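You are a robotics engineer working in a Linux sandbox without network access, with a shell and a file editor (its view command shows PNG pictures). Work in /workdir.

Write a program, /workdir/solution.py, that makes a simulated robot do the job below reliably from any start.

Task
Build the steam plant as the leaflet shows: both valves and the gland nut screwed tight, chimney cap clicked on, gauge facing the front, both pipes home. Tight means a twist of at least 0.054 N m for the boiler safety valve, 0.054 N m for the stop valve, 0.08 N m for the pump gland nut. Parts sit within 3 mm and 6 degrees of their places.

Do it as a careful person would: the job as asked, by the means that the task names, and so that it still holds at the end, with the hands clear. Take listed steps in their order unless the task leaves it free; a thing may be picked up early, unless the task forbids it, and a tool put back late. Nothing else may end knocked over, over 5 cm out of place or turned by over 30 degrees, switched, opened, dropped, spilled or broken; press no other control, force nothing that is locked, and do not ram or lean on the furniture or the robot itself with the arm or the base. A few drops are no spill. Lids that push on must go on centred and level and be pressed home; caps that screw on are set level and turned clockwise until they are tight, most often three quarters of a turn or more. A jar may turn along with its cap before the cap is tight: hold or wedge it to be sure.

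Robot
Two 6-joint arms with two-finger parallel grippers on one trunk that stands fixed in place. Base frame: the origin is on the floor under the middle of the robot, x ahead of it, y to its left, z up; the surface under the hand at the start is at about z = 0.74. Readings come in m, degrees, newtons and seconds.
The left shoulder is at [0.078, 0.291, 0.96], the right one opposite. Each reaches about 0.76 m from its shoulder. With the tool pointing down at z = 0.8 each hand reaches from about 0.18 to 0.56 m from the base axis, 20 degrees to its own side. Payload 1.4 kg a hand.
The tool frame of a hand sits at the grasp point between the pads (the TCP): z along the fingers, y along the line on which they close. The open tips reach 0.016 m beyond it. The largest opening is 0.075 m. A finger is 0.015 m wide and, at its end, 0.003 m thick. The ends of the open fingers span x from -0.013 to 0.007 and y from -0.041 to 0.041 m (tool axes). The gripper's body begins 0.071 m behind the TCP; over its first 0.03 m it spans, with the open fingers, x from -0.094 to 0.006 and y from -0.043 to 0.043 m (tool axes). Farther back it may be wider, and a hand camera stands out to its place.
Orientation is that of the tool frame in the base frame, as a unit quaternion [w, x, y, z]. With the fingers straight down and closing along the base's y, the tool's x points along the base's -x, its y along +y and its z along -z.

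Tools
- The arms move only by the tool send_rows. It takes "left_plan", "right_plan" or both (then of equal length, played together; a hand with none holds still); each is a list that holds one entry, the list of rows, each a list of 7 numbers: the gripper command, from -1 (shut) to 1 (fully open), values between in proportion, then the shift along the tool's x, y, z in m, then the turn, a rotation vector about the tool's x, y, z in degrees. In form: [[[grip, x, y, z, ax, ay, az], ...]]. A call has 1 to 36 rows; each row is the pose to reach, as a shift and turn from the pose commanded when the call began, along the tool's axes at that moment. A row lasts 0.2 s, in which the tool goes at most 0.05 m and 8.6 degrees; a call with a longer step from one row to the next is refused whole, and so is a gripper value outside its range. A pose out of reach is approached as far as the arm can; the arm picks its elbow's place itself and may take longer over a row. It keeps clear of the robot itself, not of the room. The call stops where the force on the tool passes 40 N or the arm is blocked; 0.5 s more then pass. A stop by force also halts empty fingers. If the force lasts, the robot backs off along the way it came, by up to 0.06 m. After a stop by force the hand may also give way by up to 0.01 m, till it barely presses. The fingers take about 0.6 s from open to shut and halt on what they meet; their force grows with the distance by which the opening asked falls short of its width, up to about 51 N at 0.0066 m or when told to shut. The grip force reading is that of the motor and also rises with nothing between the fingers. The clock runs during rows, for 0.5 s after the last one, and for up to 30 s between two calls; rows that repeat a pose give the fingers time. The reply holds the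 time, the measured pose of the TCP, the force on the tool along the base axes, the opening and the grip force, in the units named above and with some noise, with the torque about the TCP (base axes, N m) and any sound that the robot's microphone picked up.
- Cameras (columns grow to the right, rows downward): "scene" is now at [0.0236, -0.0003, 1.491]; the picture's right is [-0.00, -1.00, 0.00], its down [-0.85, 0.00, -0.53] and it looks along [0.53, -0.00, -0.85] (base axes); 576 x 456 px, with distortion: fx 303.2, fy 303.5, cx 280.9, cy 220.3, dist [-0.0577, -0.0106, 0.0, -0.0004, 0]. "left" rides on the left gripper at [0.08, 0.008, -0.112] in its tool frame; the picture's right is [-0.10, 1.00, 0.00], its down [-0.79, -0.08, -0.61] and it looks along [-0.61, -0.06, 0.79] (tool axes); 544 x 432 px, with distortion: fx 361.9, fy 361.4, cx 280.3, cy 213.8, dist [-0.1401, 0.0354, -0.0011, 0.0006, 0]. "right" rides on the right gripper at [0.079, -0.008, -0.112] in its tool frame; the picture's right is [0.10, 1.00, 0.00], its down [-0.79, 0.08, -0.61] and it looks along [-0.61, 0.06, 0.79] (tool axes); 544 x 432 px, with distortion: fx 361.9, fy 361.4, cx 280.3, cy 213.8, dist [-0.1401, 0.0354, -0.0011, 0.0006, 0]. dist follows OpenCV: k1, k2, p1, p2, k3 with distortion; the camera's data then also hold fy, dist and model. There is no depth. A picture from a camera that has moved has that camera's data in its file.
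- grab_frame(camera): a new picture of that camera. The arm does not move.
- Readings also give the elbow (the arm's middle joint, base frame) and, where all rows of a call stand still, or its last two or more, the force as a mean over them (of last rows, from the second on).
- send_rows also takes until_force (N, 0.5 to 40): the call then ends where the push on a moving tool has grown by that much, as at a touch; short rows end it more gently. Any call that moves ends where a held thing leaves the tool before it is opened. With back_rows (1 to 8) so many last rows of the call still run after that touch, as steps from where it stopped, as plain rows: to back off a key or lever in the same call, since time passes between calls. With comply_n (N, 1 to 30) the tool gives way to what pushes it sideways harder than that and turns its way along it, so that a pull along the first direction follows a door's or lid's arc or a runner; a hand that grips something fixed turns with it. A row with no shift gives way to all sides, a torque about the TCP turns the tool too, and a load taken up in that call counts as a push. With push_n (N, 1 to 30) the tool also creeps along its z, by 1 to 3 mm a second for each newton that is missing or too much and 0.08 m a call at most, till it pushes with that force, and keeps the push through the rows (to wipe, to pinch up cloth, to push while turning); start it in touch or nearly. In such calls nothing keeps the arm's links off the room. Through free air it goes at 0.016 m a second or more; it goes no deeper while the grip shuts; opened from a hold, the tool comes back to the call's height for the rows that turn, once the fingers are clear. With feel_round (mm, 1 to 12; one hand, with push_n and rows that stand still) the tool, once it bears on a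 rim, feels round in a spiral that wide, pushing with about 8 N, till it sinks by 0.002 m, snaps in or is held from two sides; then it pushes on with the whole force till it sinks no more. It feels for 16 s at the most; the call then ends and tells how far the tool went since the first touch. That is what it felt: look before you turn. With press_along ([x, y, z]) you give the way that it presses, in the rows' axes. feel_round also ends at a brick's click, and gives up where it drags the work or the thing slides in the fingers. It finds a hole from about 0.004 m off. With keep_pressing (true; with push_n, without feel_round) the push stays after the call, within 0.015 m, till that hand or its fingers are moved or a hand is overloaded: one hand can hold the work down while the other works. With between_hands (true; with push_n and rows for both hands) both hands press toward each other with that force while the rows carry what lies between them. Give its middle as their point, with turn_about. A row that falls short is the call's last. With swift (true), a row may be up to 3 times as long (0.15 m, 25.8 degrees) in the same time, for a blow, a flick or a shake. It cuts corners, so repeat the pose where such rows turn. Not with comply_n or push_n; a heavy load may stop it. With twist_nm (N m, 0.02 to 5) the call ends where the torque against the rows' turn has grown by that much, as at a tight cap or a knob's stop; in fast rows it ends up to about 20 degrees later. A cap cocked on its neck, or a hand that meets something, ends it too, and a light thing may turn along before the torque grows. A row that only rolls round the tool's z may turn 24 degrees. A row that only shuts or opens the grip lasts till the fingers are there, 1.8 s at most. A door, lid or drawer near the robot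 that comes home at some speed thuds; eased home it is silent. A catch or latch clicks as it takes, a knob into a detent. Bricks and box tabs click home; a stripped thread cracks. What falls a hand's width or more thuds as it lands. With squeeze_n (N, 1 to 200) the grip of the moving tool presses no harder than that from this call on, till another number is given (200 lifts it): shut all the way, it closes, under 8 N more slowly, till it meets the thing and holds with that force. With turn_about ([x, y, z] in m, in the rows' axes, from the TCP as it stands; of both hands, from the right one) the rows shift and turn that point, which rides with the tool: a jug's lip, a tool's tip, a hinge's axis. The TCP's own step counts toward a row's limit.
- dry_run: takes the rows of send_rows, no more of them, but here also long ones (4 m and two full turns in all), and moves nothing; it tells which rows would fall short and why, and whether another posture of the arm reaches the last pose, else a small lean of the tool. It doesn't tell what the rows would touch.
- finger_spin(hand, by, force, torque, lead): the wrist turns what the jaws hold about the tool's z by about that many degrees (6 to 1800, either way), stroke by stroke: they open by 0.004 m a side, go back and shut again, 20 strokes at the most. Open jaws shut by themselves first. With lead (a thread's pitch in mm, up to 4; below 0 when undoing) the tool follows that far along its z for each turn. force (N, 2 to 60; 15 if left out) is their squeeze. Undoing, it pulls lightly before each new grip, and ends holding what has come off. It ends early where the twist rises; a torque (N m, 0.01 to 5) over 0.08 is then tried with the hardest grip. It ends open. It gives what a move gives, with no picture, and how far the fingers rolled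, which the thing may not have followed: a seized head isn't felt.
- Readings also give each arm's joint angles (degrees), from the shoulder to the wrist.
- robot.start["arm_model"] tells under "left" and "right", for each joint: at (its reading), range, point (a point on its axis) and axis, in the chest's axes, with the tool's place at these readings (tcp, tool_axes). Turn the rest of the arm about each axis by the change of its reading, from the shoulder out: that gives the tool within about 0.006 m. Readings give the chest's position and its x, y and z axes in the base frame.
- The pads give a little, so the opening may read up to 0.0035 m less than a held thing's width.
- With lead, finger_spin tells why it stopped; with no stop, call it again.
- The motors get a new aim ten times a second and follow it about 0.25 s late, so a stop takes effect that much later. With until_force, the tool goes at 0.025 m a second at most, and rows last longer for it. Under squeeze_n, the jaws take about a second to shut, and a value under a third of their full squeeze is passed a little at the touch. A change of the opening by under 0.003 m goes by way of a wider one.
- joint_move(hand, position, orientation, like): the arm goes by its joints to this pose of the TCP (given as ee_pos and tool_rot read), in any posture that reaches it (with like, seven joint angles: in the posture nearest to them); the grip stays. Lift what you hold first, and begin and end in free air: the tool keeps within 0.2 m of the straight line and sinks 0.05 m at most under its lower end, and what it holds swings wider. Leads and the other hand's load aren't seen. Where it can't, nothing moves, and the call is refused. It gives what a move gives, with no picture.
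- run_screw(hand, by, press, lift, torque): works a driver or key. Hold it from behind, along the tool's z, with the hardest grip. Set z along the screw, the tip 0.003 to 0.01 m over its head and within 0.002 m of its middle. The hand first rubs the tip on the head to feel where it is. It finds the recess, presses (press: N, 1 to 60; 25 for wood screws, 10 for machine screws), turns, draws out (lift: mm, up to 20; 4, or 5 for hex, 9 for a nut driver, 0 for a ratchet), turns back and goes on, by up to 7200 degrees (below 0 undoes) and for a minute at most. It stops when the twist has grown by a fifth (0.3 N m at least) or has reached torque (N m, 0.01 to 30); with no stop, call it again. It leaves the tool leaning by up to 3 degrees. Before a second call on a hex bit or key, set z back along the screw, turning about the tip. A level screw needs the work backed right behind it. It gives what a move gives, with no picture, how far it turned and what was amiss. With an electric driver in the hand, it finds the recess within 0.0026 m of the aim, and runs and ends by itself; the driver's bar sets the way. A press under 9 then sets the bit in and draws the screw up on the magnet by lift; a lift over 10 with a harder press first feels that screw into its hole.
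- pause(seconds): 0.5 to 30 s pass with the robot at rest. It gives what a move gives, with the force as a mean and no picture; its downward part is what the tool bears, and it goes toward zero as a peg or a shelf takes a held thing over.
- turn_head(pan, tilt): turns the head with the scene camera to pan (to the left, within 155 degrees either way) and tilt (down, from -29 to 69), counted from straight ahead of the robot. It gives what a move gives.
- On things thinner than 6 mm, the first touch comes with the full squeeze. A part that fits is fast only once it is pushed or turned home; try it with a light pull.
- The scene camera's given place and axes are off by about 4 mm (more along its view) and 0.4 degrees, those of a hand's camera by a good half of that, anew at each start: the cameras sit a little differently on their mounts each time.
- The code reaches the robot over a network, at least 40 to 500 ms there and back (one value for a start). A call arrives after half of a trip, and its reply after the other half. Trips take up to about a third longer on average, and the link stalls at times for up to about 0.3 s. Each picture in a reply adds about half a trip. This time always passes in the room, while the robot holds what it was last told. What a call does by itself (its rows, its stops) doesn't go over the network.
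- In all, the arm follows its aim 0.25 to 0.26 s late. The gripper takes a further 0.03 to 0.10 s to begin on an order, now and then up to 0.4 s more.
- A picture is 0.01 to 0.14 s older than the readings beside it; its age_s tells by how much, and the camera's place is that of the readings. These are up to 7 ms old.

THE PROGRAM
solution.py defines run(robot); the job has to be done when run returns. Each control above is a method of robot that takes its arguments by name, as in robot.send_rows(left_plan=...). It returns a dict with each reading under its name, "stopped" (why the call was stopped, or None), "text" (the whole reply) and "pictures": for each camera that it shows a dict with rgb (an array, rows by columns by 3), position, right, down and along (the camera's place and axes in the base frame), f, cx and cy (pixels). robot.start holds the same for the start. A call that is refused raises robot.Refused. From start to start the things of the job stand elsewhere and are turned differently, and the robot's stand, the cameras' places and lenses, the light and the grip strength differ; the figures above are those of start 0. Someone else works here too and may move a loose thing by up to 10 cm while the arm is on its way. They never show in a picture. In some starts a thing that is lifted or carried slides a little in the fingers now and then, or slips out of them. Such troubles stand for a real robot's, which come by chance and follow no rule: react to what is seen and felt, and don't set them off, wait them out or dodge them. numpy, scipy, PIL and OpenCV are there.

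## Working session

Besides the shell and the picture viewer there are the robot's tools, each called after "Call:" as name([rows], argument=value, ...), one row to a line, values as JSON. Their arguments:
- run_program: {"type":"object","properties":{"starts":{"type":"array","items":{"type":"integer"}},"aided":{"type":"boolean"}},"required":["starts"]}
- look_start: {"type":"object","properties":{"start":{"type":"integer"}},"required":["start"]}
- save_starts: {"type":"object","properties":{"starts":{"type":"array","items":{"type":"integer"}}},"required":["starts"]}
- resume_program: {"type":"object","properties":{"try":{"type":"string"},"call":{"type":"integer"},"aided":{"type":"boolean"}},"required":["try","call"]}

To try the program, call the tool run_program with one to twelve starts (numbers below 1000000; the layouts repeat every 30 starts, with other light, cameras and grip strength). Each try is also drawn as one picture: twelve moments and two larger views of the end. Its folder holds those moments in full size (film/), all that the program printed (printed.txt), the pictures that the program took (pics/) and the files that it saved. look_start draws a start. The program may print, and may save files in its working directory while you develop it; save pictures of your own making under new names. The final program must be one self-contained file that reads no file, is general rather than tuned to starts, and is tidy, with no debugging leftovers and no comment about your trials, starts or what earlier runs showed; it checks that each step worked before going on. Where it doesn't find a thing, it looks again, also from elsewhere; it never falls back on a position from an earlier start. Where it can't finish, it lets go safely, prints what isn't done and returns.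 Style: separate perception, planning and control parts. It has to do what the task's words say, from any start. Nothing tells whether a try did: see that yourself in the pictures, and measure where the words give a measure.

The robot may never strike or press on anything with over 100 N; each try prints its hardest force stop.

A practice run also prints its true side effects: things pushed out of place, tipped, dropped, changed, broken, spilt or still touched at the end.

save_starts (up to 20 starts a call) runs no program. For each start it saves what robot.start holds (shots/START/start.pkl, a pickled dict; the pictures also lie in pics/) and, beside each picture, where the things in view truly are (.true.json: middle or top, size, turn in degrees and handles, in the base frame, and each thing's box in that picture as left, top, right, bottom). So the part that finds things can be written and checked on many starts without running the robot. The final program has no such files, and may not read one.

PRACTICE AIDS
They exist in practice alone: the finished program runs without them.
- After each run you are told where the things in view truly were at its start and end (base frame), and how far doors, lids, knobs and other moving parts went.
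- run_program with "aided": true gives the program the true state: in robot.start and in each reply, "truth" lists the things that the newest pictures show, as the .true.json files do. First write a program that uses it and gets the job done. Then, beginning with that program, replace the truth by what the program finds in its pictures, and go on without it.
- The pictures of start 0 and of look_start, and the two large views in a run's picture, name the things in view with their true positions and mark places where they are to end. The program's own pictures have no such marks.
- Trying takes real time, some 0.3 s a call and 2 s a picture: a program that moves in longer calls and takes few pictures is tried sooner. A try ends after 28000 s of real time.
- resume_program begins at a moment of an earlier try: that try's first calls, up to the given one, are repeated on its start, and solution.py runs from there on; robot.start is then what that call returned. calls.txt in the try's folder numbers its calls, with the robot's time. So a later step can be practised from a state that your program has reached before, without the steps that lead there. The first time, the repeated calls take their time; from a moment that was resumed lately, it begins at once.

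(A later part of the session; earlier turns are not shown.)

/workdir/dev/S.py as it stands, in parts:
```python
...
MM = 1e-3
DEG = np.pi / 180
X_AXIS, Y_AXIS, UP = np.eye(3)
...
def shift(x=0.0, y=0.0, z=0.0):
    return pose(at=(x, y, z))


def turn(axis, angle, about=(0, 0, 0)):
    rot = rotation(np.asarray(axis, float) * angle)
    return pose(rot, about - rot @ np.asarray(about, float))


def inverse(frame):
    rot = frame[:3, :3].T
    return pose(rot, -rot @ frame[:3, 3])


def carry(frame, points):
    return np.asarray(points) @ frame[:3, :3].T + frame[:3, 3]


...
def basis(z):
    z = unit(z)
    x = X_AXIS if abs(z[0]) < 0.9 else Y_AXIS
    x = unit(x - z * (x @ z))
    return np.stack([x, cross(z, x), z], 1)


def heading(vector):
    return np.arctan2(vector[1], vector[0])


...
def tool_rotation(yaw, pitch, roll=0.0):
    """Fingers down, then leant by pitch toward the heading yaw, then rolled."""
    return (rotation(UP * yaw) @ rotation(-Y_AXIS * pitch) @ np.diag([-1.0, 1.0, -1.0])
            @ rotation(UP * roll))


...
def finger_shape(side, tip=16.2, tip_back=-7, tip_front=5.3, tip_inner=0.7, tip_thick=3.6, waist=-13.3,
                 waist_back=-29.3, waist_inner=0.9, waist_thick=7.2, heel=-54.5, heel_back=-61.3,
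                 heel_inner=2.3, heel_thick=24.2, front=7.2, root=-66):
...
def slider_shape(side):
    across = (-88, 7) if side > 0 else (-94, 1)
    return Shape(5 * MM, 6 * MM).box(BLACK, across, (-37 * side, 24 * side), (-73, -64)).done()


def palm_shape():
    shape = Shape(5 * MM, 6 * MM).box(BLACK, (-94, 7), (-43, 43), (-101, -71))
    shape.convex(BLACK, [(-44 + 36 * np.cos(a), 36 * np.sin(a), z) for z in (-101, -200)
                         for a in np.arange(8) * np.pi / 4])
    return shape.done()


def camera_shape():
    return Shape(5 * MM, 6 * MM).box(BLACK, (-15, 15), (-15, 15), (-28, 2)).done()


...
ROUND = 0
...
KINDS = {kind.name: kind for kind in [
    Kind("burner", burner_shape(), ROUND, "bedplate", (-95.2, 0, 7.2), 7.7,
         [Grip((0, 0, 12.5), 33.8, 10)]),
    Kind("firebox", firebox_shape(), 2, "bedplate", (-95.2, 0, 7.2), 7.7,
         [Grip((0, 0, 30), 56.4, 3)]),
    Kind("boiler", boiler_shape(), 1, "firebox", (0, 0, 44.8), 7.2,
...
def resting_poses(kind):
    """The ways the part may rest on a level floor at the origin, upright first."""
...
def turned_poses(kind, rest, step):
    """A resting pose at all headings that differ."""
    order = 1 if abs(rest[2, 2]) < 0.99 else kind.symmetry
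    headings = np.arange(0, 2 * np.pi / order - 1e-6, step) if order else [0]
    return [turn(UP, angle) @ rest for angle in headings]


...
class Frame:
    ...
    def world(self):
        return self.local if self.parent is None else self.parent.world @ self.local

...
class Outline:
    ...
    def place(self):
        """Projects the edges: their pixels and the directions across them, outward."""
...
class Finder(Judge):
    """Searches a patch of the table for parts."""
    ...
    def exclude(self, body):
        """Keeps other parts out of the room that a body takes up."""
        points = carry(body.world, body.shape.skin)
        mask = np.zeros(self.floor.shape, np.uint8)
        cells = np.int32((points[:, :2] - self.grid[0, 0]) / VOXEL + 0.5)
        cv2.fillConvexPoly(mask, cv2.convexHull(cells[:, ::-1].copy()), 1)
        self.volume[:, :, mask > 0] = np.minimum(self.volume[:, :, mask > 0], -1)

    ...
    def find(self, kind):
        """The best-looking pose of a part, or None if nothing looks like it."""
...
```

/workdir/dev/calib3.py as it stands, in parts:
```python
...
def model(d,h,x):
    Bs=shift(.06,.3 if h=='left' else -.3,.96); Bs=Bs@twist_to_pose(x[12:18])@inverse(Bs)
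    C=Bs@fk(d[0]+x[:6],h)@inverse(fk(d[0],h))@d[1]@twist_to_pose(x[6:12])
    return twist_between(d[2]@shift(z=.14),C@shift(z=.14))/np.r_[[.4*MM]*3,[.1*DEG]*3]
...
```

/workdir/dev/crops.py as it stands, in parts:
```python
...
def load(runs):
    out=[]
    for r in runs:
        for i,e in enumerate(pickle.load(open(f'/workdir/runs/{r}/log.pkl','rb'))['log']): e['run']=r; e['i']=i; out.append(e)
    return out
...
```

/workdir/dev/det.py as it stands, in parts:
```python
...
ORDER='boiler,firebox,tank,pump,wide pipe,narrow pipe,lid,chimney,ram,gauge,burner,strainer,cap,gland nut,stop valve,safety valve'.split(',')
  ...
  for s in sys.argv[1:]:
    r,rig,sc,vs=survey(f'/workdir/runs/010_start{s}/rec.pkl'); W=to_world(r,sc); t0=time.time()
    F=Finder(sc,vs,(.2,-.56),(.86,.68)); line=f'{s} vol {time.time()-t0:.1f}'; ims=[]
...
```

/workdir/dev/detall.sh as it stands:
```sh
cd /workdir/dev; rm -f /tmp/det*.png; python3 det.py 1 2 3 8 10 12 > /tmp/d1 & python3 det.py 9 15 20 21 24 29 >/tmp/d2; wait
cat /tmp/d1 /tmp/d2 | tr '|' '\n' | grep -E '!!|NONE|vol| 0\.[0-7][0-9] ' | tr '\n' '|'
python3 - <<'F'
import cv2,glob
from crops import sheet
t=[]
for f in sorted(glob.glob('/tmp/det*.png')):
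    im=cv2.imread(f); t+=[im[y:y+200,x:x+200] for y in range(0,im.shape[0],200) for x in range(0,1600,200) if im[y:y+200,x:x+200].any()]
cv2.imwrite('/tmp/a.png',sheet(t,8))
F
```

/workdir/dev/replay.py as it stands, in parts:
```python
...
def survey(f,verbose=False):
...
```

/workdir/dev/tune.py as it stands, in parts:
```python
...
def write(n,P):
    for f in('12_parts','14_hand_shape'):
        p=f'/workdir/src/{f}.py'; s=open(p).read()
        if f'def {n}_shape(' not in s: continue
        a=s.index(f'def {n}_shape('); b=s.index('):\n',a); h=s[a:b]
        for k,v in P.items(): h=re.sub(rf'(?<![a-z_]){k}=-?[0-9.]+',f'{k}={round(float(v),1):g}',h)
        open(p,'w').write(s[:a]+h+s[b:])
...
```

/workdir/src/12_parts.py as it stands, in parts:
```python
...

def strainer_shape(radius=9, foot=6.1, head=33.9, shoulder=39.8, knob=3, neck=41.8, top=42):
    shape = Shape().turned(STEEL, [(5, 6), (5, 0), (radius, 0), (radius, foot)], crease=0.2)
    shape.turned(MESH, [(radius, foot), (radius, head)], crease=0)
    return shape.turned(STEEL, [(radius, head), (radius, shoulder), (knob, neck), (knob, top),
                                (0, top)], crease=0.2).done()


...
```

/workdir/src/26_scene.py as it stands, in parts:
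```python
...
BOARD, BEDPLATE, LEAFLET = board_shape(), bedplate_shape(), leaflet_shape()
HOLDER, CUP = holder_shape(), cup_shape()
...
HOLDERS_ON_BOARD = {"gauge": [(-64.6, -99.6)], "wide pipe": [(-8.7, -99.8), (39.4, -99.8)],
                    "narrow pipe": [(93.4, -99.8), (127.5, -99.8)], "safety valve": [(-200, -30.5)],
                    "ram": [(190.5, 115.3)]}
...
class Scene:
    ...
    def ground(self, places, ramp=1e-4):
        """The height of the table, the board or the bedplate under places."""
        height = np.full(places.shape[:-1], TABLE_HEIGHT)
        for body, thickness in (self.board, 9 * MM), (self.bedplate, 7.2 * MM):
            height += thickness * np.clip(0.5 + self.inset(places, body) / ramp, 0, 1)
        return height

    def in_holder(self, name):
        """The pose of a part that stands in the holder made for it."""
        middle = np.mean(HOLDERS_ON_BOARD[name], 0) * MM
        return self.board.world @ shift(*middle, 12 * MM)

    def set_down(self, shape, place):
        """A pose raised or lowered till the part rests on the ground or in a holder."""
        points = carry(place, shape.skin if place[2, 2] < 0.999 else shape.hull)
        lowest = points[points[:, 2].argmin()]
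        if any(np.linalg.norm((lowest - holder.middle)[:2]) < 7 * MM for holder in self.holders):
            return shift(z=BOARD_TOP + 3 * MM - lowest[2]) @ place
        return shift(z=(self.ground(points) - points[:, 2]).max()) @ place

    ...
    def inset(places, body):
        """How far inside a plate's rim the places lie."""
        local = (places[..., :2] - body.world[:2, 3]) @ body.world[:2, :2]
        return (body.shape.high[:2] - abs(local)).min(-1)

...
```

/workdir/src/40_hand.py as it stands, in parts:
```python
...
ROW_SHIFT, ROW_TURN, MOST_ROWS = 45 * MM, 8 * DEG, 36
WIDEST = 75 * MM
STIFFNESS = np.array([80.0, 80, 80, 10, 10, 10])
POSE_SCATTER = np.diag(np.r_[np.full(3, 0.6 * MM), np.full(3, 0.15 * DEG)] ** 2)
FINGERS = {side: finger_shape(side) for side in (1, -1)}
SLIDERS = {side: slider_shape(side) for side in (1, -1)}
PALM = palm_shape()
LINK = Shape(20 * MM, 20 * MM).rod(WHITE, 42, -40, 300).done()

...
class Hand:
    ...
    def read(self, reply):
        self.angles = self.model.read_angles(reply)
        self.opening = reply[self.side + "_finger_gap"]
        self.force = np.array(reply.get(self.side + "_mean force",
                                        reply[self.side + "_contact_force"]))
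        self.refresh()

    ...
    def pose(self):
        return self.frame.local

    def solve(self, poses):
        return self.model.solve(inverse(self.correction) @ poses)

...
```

View /tmp/a.png

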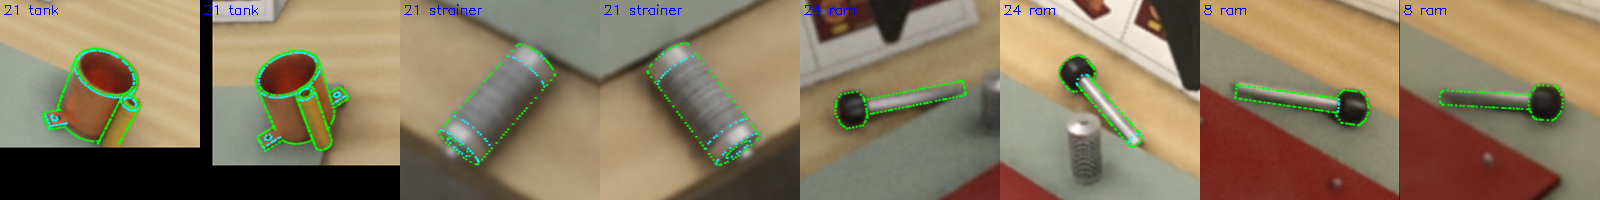

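```bash
cd /workdir
sed -i 's/neck=41.8, top=42)/neck=41.8, top=44.5)/' src/12_parts.py
cat > src/32_space.py <<'E'

# =============================================================================
# Planning: free space and paths
# =============================================================================

CELL = 1.5 * MM
MAP_LOW, MAP_SIZE = np.array([0.15, -0.75]), np.array([620, 1040])
MARGINS = np.array([0, 1, 2, 4, 8, 14]) * CELL
TRANSIT_MARGIN = MARGINS[-1]
FINGERS = {side: finger_shape(side) for side in (1, -1)}
SLIDERS = {side: slider_shape(side) for side in (1, -1)}
PALM, CAMERA = palm_shape(), camera_shape()


def thinned(points, step):
    return points[np.unique(np.floor(points / step), axis=0, return_index=True)[1]]


def padded(shape):
    return thinned(shape.skin + 4 * MM * shape.skin_normal, 14 * MM)


FINGER_CLOUD = np.vstack([FINGERS[1].hull, thinned(FINGERS[1].skin[FINGERS[1].skin[:, 2] > -0.02], 5 * MM),
                          thinned(FINGERS[1].skin[FINGERS[1].skin[:, 2] <= -0.02], 10 * MM)])
PALM_CLOUD, CAMERA_CLOUD, SLIDER_CLOUD = padded(PALM), padded(CAMERA), padded(SLIDERS[1])


def gripper_cloud(model, opening):
    """Points on the gripper and its camera, in the tool frame."""
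    half = np.vstack([FINGER_CLOUD, SLIDER_CLOUD[SLIDER_CLOUD[:, 1] > 0]]) + Y_AXIS * opening / 2
    return np.vstack([half, half * [1, -1, 1], PALM_CLOUD, carry(model.mount, CAMERA_CLOUD)])


def arm_balls(model, angles):
    """Centres and radii of balls that enclose an arm."""
    tool, places, _ = model.chain(angles)
    links = [places[..., i, :] * (1 - share) + places[..., i + 1, :] * share
             for i in (1, 2) for share in (0.25, 0.5, 0.75, 1)] + [places[..., 4, :]]
    local = np.array([(-44, 0, -125), (-70, 30, -78), (-70, -30, -78), (-15, 30, -78), (-15, -30, -78),
                      (-25, 0, -35), (0, 0, -5), (40, 0, -118), (87, 0, -121)]) * MM
    gripper = local @ np.swapaxes(tool[..., :3, :3], -1, -2) + tool[..., None, :3, 3]
    radii = np.array([55] * 9 + [45, 38, 38, 38, 38, 55, 42, 15, 26]) * MM
    return np.concatenate([np.stack(links, -2), gripper], -2), radii


def arm_gap(model, angles, other_model, other_angles):
    """The least distance between two arms."""
    (ours, our_radii), (theirs, their_radii) = arm_balls(model, angles), arm_balls(other_model, other_angles)
    apart = np.linalg.norm(ours[..., None, :] - theirs, axis=-1)
    return (apart - our_radii[:, None] - their_radii).min((-1, -2))


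class Space:
    """Height maps of the things on the table, grown by each of the margins."""

    def __init__(self, scene, without=()):
        self.scene = scene
        things = scene.holders + [scene.leaflet] + [b for b in scene.parts.values() if b not in without]
        pins = BEDPLATE.skin[BEDPLATE.skin[:, 2] > 8 * MM]
        points = np.vstack([carry(body.world, body.shape.skin) for body in things]
                           + [carry(scene.bedplate.world, pins)])
        heights = np.zeros(MAP_SIZE, np.float32)
        np.maximum.at(heights.reshape(-1), self.cells(points), points[:, 2])
        self.maps = []
        for step in np.round(np.diff(MARGINS) / CELL).astype(int):
            disc = cv2.getStructuringElement(cv2.MORPH_ELLIPSE, (2 * step + 1,) * 2)
            heights = cv2.dilate(heights, disc) + np.float32(step * CELL)
            self.maps.append(heights.reshape(-1))
        grid = np.stack(np.meshgrid(*map(np.arange, MAP_SIZE // 2), indexing="ij"), -1) * 2 * CELL
        floor = cv2.dilate(np.float32(scene.ground(grid + MAP_LOW + CELL)), np.ones((3, 3)))
        self.floor = np.kron(floor, np.ones((2, 2), np.float32)).reshape(-1)

    @staticmethod
    def cells(points):
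        row, column = (np.int32((points[..., i] - MAP_LOW[i]) / CELL).clip(0, MAP_SIZE[i] - 1) for i in (0, 1))
        return row * MAP_SIZE[1] + column

    def measure(self, poses, cloud):
        """For each pose of a point cloud, the margin it keeps from things and its height over the floor."""
        margins, heights = [np.zeros(0)], [np.zeros(0)]
        for first in range(0, len(poses), 300):
            batch = np.float32(poses[first:first + 300])
            points = np.float32(cloud) @ np.swapaxes(batch[:, :3, :3], 1, 2) + batch[:, None, :3, 3]
            cells, z = self.cells(points).reshape(-1), points[..., 2].reshape(-1)
            level, near = np.full(len(batch), len(self.maps)), np.arange(len(z))
            for i in reversed(range(len(self.maps))):
                near = near[z[near] < self.maps[i][cells[near]]]
                level[near // len(cloud)] = i
            margins.append(MARGINS[level])
            heights.append((z - self.floor[cells]).reshape(len(batch), -1).min(1))
        return np.concatenate(margins), np.concatenate(heights)

    def room(self, poses, cloud):
        return np.minimum(*self.measure(poses, cloud))


def fine_path(corners, step=1.5 * DEG):
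    return np.vstack([corners[0]] + [np.linspace(a, b, int(abs(b - a).max() / step) + 2)[1:]
                                     for a, b in zip(corners, corners[1:])])


def plan_path(space, model, start, goal, cloud, other_model, other_angles):
    """Joint angles that lead from start to goal clear of things and of the other arm, or None."""
    ends = np.array([start, goal])
    end_tools = model.tool(ends)
    end_room = space.room(end_tools, cloud).clip(0) - MM
    least_gap = min(0.03, arm_gap(model, ends, other_model, other_angles).min() - 5 * MM)

    def clear(corners):
        path = fine_path(corners)
        tools = model.tool(path)
        away = np.linalg.norm(tools[:, None, :3, 3] - end_tools[:, :3, 3], axis=2)
        away += 0.1 * abs(path[:, None] - ends).max(2)
        needed = (end_room + 0.2 * np.maximum(away - 0.02, 0)).min(1).clip(max=TRANSIT_MARGIN - MM)
        return ((space.room(tools, cloud) >= needed).all()
                and arm_gap(model, path, other_model, other_angles).min() > least_gap)

    def raised(angles):
        """The arm lifted by its shoulder, and drawn in by its elbow."""
        options = [angles + np.array([0, -up - pull, pull, -0.3 * pull, 0, 0]) * DEG
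                   for up, pull in ((0, 0), (5, 0), (10, 0), (18, 0), (28, 0), (8, 15), (15, 25), (25, 30))]
        return [via for via in options[1:] if model.leeway(via) > DEG and clear([angles, via])] + [angles]

    routes = [[start, a, b, goal] for a, b in itertools.product(raised(start), raised(goal))]
    routes.sort(key=lambda route: abs(np.diff(route, axis=0)[:, :4]).max(1).sum())
    for route in routes:
        if clear(route[1:3]):
            return fine_path(route)
    rng = np.random.default_rng(0)
    for _ in range(150):
        route = list(routes[rng.integers(len(routes))])
        route.insert(2, ends.mean(0) + rng.normal([0, -25, 10, 0, 0, 0], 20) * DEG)
        if model.leeway(route[2]) > DEG and clear(route[1:4]):
            return fine_path(route)
    return None
E
cat > src/34_route.py <<'E'

# =============================================================================
# Planning: grasps, and routes from grasp to grasp
# =============================================================================

WIDEST = 75 * MM
JAW_PLAY = 6 * MM
PAD_X = -2 * MM
BACK_OFF = 30 * MM
SPINS, PITCHES = np.arange(0, 360, 15), np.arange(-180, 180, 10)
ROOM_COST = (np.inf, 3.0, 1.2, 0.4, 0.1, 0.0)
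TRANSFER_COST = 3.0
FIRST_STROKE = 45 * DEG


def open_for(width):
    return np.minimum(width + 2 * JAW_PLAY, WIDEST)


class Grasps:
    """The tool's poses on a part. Those of one family hold it alike, as it is round."""

    def __init__(self, kind):
        poses, rows = [], []
        for number, grip in enumerate(kind.grips):
            frame = pose(basis(grip.axis), np.array(grip.at) * MM)
            for spin, pitch in itertools.product(grip.spins or SPINS, PITCHES):
                poses.append(frame @ pose(tool_rotation(spin * DEG, pitch * DEG))
                             @ shift(-PAD_X, 0, -grip.depth * MM))
                family = number * 1000 + pitch if kind.symmetry == ROUND else len(rows)
                rows.append((grip.width * MM, grip.cost, family))
        poses, rows = np.array(poses), np.array(rows)
        skin = thinned(kind.shape.skin, 3 * MM)
        fits = np.array([self.fits(carry(inverse(tool), skin), width)
                         for tool, width in zip(poses, rows[:, 0])])
        self.poses, (self.width, self.cost, family) = poses[fits], rows[fits].T
        self.family = np.unique(family, return_inverse=True)[1]

    @staticmethod
    def fits(points, width):
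        """Whether the jaws close on the part and nothing else of it is in the gripper's way."""
        x, y, z = points[:, 0] / MM, abs(points[:, 1]) / MM, points[:, 2] / MM
        back = np.interp(z, (-55, -13, 16), (-63, -31, -9))
        outer = open_for(width) / 2 / MM + np.interp(z, (-55, -13, 16), (26, 9, 5))
        finger = (z < 17.5) & (x > back) & (x < 9) & (y > width / 2 / MM + 1.2) & (y < outer)
        return not (finger | (z < -58) & (x < 12)).any()


@dataclass
class Station:
    """A pose where a part may be picked or put; it is entered from lift above."""
    place: np.ndarray
    lift: float = 15 * MM
    entry: float = 0.0
    cost: float = 0.0
    final: bool = False
    stroke: float = 0.0
    prices: np.ndarray = None
    checked: bool = False


@dataclass
class Leg:
    """One transfer: a hand, the tool's poses on the part at either end, and where the part goes."""
    hand: object
    pick: np.ndarray
    put: np.ndarray
    width: float
    station: Station


def posture_cost(model, angles):
    leeway = model.leeway(angles) / DEG
    cost = (2 * (1 - leeway / 16).clip(0) ** 2 + (angles[..., 4] / (55 * DEG)) ** 2
            + 0.5 * (angles[..., 5] / (100 * DEG)) ** 2)
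    return np.where(leeway > 3, cost, np.inf)


def room_cost(space, tools, cloud):
    margin, height = space.measure(tools, cloud)
    return np.where(height > 0.8 * MM, np.take(ROOM_COST, np.searchsorted(MARGINS, margin)), np.inf)


class Router:
    """Finds the cheapest chain of transfers that takes a part to its seat."""

    def __init__(self, scene, hands, kind):
        self.scene, self.hands, self.kind, self.grasps = scene, hands, kind, Grasps(kind)

    def seats(self):
        kind = self.kind
        seat = self.scene.seat_of(kind)
        return [Station(seat @ twin, (kind.entry + 12) * MM, kind.entry * MM, final=True,
                        stroke=FIRST_STROKE * (kind.torque > 0)) for twin in kind.twins]

    def stopovers(self, body, space):
        """Where the part could be put down to be gripped anew: free spots of the board, or its holder."""
        kind, scene = self.kind, self.scene
        rests = resting_poses(kind)
        stations, attitudes = [], turned_poses(kind, rests[0], 30 * DEG) * kind.stands
        if body.world[2, 2] < 0.7 and len(rests) > 1:
            lying = [rest for rest in rests if abs(rest[2, 2]) < 0.7] or rests[1:]
            nearest = max(lying, key=lambda rest: rest[2, :3] @ body.world[2, :3])
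            attitudes += turned_poses(kind, nearest, 30 * DEG)
        if kind.name in HOLDERS_ON_BOARD and not kind.stands:
            depth = (CUP if kind.name == "ram" else HOLDER).high[2] - 3 * MM
            headings = np.arange(0, 360, 180 if kind.symmetry == 2 else 15 if kind.symmetry else 360)
            stations += [Station(scene.in_holder(kind.name) @ turn(UP, angle * DEG), depth + 12 * MM,
                                 depth, cost=1.5) for angle in headings]
        for spot, cost in self.free_spots(space):
            stations += [Station(shift(*spot) @ attitude, cost=cost + (attitude[2, 2] < 0.9))
                         for attitude in attitudes]
        return stations

    def free_spots(self, space):
        reach = np.ptp(self.kind.shape.hull, axis=0)[:2 if self.kind.stands else 3].max() / 2
        grid = np.array(list(itertools.product(np.arange(-34, 35), np.arange(-14, 15), [0.9]))) * 0.01
        spots = carry(self.scene.board.world, grid)
        spots = spots[(self.scene.inset(spots, self.scene.board) > reach + 8 * MM)
                      & (self.scene.inset(spots, self.scene.bedplate) < -reach - 8 * MM)]
        things = np.vstack([carry(body.world, body.shape.skin[::4]) for body in space.things])
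        free = cKDTree(things[:, :2]).query(spots[:, :2])[0] - reach
        chosen = []
        while free.max() > 12 * MM and len(chosen) < 14:
            best = np.argmax(free.clip(max=0.045) - 0.1 * spots[:, 0] * (free > 12 * MM) + (free > 12 * MM))
            chosen.append((spots[best], 30 * max(0.04 - free[best], 0)))
            free[np.linalg.norm(spots - spots[best], axis=1) < 0.07] = 0
        return chosen

    def price(self, station):
        """The cost of each grasp at a station for each hand, as far as the arm's reach decides."""
        tools = station.place @ self.grasps.poses
        lean = np.arccos(-tools[:, 2, 2].clip(-1, 1))
        station.prices = np.full((len(self.hands), len(tools)), np.inf)
        for hand, prices in zip(self.hands, station.prices):
            index = np.flatnonzero((lean < 92 * DEG) & (tools[:, 2, 3] + 0.2 * tools[:, 2, 0] > 0.6))
            prices[index] = self.grasps.cost[index] / 2 + station.cost / 2 + (
                (lean[index] / (50 * DEG)) ** 2 * (1 if station.entry else 0.3))
            for moved in self.sweep(station, tools):
                index = index[np.isfinite(prices[index])]
                angles = hand.model.solve(moved[index], exact=False)
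                prices[index] += posture_cost(hand.model, angles) / 3

    @staticmethod
    def sweep(station, tools):
        poses = [tools, tools @ shift(z=-BACK_OFF), shift(z=station.lift) @ tools]
        if station.stroke:
            poses.append(turn(UP, -station.stroke, station.place[:3, 3]) @ tools)
        return poses

    def check(self, station, space):
        """Adds to a station's prices what the things around it cost."""
        tools = station.place @ self.grasps.poses
        for (hand, prices), width in itertools.product(zip(self.hands, station.prices),
                                                       np.unique(self.grasps.width)):
            cloud = gripper_cloud(hand.model, open_for(width))
            worst = np.zeros(len(tools))
            for moved in self.sweep(station, tools)[::-1]:
                index = np.flatnonzero(np.isfinite(prices + worst) & (self.grasps.width == width))
                worst[index] = np.maximum(worst[index], room_cost(space, moved[index], cloud))
            prices += worst
        station.checked = True

    def cheapest(self, stations):
        """The cheapest chain from the first station to a seat, as (hand, family, station) steps."""
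        order = np.argsort(self.grasps.family, kind="stable")
        starts = np.flatnonzero(np.diff(self.grasps.family[order], prepend=-1))
        prices = np.array([np.minimum.reduceat(station.prices[:, order], starts, axis=1).ravel()
                           for station in stations])
        value = np.array([0 if station.final else np.inf for station in stations])
        for _ in range(4):
            onward = prices[1:] + value[1:, None] + TRANSFER_COST
            value = np.minimum(value, (prices + onward.min(0)).min(1))
        chain, here = [], 0
        while np.isfinite(value[0]) and not stations[here].final and len(chain) < 4:
            choice = np.argmin(prices[here] + onward.min(0))
            here = 1 + onward[:, choice].argmin()
            chain.append((*divmod(choice, len(starts)), stations[here]))
        return value[0], chain

    def first_leg(self, body, barred=()):
        """The first transfer of the cheapest route, leaving out picks like those that failed."""
        space = Space(self.scene, [body])
        stations = [Station(body.world, self.scene.lift_for(body))] + self.seats()
        for station in stations:
            self.price(station)
            self.check(station, space)
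        for hand, tool in barred:
            alike = (body.world @ self.grasps.poses)[:, :3, :3].reshape(-1, 9) @ tool[:3, :3].ravel() > 2.9
            stations[0].prices[self.hands.index(hand), alike] += 4
        cost, chain = self.cheapest(stations)
        if cost > 2.4 * TRANSFER_COST:
            for station in self.stopovers(body, space):
                self.price(station)
                stations.append(station)
            cost, chain = self.cheapest(stations)
            while any(not station.checked for _, _, station in chain):
                for _, _, station in chain:
                    if not station.checked:
                        self.check(station, space)
                cost, chain = self.cheapest(stations)
        self.last = cost, chain, stations
        if not chain:
            return None
        hand, family, station = chain[0]
        pick, put = (np.argmin(end.prices[hand] + np.where(self.grasps.family == family, 0, np.inf))
                     for end in (stations[0], station))
        return Leg(self.hands[hand], self.grasps.poses[pick], self.grasps.poses[put],
                   self.grasps.width[pick], station)
E
python3 - <<'E'
p='/workdir/src/32_space.py'; s=open(p).read()
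s=s.replace('''        self.scene = scene
        things = scene''','''        self.things = scene''').replace("for body in things]","for body in self.things]")
open(p,'w').write(s)
p='/workdir/src/40_hand.py'; s=open(p).read()
a=s.index("FINGERS = {"); b=s.index("LINK = Shape")
s=(s[:a]+s[b:]).replace("WIDEST = 75 * MM\n","")
open(p,'w').write(s)
p='/workdir/src/26_scene.py'; s=open(p).read()
s=s.replace('''    def set_down(self''','''    def base_of(self, kind):
        return self.bedplate if kind.base == "bedplate" else self.parts[kind.base]

    def seat_of(self, kind):
        return self.base_of(kind).world @ kind.seat_pose

    def holder_under(self, point):
        return next((holder for holder in self.holders
                     if np.linalg.norm((point - holder.middle)[:2]) < 7 * MM), None)

    def lift_for(self, body):
        """How far a part must rise to come free of where it rests."""
        points = carry(body.world, body.shape.hull)
        holder = self.holder_under(points[points[:, 2].argmin()])
        return 15 * MM + (holder.shape.high[2] if holder else 0)

    def set_down(self''').replace("if any(np.linalg.norm((lowest - holder.middle)[:2]) < 7 * MM for holder in self.holders):","if self.holder_under(lowest):")
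open(p,'w').write(s)
E
python3 dev/build.py; cd dev; cat > mkscenes.py <<'E'
from det import *
for s in sys.argv[1:]:
    r,rig,sc,vs=survey(f'/workdir/runs/010_start{s}/rec.pkl'); F=Finder(sc,vs,(.2,-.56),(.86,.68))
    for n in ORDER: b=F.find(KINDS[n]); sc.parts[n]=b; F.exclude(b)
    pickle.dump((sc,[h.model for h in rig.hands]),open(f'/tmp/scene{s}.pkl','wb'))
E
cat > routes.py <<'E'
from det import *
from types import SimpleNamespace as NS
def desc(T): z=T[:3,2]; return f"{np.arccos(-z[2])/DEG:.0f}@{heading(z)/DEG:.0f}"
for s in sys.argv[1:]:
    sc,ms=pickle.load(open(f'/tmp/scene{s}.pkl','rb')); hands=[NS(model=m) for m in ms]; t0=time.time(); out=f'{s} bed {sc.bedplate.world[:2,3]}:'
    for k in KINDS.values():
        b=sc.parts[k.name]; R=Router(sc,hands,k); out+=f' | {k.name}'
        for _ in range(5):
            leg=R.first_leg(b)
            if leg is None: out+=' NONE'+str([np.isfinite(x.prices).sum(1).tolist() for x in R.last[2][:2]]); break
            out+=f" {R.last[0]:.0f}{'LR'[leg.hand is hands[1]]}"+(f"{desc(leg.station.place@leg.put)}" if leg.station.final else 'h' if leg.station.entry else 's'); b.local=leg.station.place
            if leg.station.final: break
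        b.local=sc.seat_of(k)
    print(out,f'{time.time()-t0:.0f}s',flush=True)
E
python3 mkscenes.py 1 2 3 8 10 12 & python3 mkscenes.py 9 15 20 21 24 29; wait; python3 routes.py 9 20
```

```text
9 bed [0.46 0.07]: | burner 3L0@-4 | firebox 3L0@-4 | boiler 4L0@-4 | safety valve 4L10@-15 | stop valve 4L10@-15 | gauge 4L10@-0 | chimney 4L20@-15 | cap 4L20@-15 | tank 3R0@-4 | pump 4R20@-0 | strainer NONE[[0, 293], [0, 0]] | gland nut 4L10@-0 | lid 4R10@30 | ram 10Rs 5R60@45 | wide pipe 4L10@-90 | narrow pipe 3L15@-0 2s
20 bed [ 0.62 -0.03]: | burner 4L30@-30 | firebox 4L40@-30 | boiler 9Ls 5L40@-0 | safety valve 6L40@-0 | stop valve 6L50@-15 | gauge 10Lh 5L40@-0 | chimney 5L50@-30 | cap 5L50@-30 | tank 9Rs 4R30@45 | pump 5R40@-0 | strainer NONE[[213, 200], [0, 0]] | gland nut 4R40@45 | lid 4R40@-0 | ram 10Rs 6R40@30 | wide pipe 5R41@49 | narrow pipe 4R36@36 2s
```

```bash
cd /workdir; ls; wc -l src/*.py dev/*.py; ls runs
```

```text
dev
pics
runs
shots
solution.py
src
start0
   121 src/00_geometry.py
   184 src/10_shape.py
   194 src/12_parts.py
    33 src/14_hand_shape.py
   118 src/16_kinds.py
   277 src/20_fit.py
    73 src/24_colour.py
   173 src/26_scene.py
   202 src/28_search.py
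   153 src/30_arm.py
   134 src/32_space.py
   209 src/34_route.py
   165 src/40_hand.py
  2045 dev/S.py
     6 dev/build.py
    34 dev/calib.py
    22 dev/calib2.py
    20 dev/calib3.py
    19 dev/calib4.py
    13 dev/cover.py
    19 dev/crops.py
    20 dev/det.py
    73 dev/dl.py
     9 dev/fing.py
     6 dev/fing2.py
    21 dev/fing3.py
    35 dev/kin.py
    26 dev/label.py
    17 dev/lying.py
     5 dev/mkscenes.py
    14 dev/rec.py
    48 dev/reg.py
    26 dev/replay.py
    14 dev/routes.py
    14 dev/show.py
    12 dev/tab.py
    71 dev/tune.py
    25 dev/viz.py
  4650 total
002_start1
004_start0
005_start12
005_start25
005_start9
006_start9
007_start9
008_start15
008_start16
008_start21
008_start24
009_start0
009_start16
010_start1
010_start10
010_start12
010_start15
010_start2
010_start20
010_start21
010_start24
010_start29
010_start3
010_start8
010_start9
011_start0
011_start5
```

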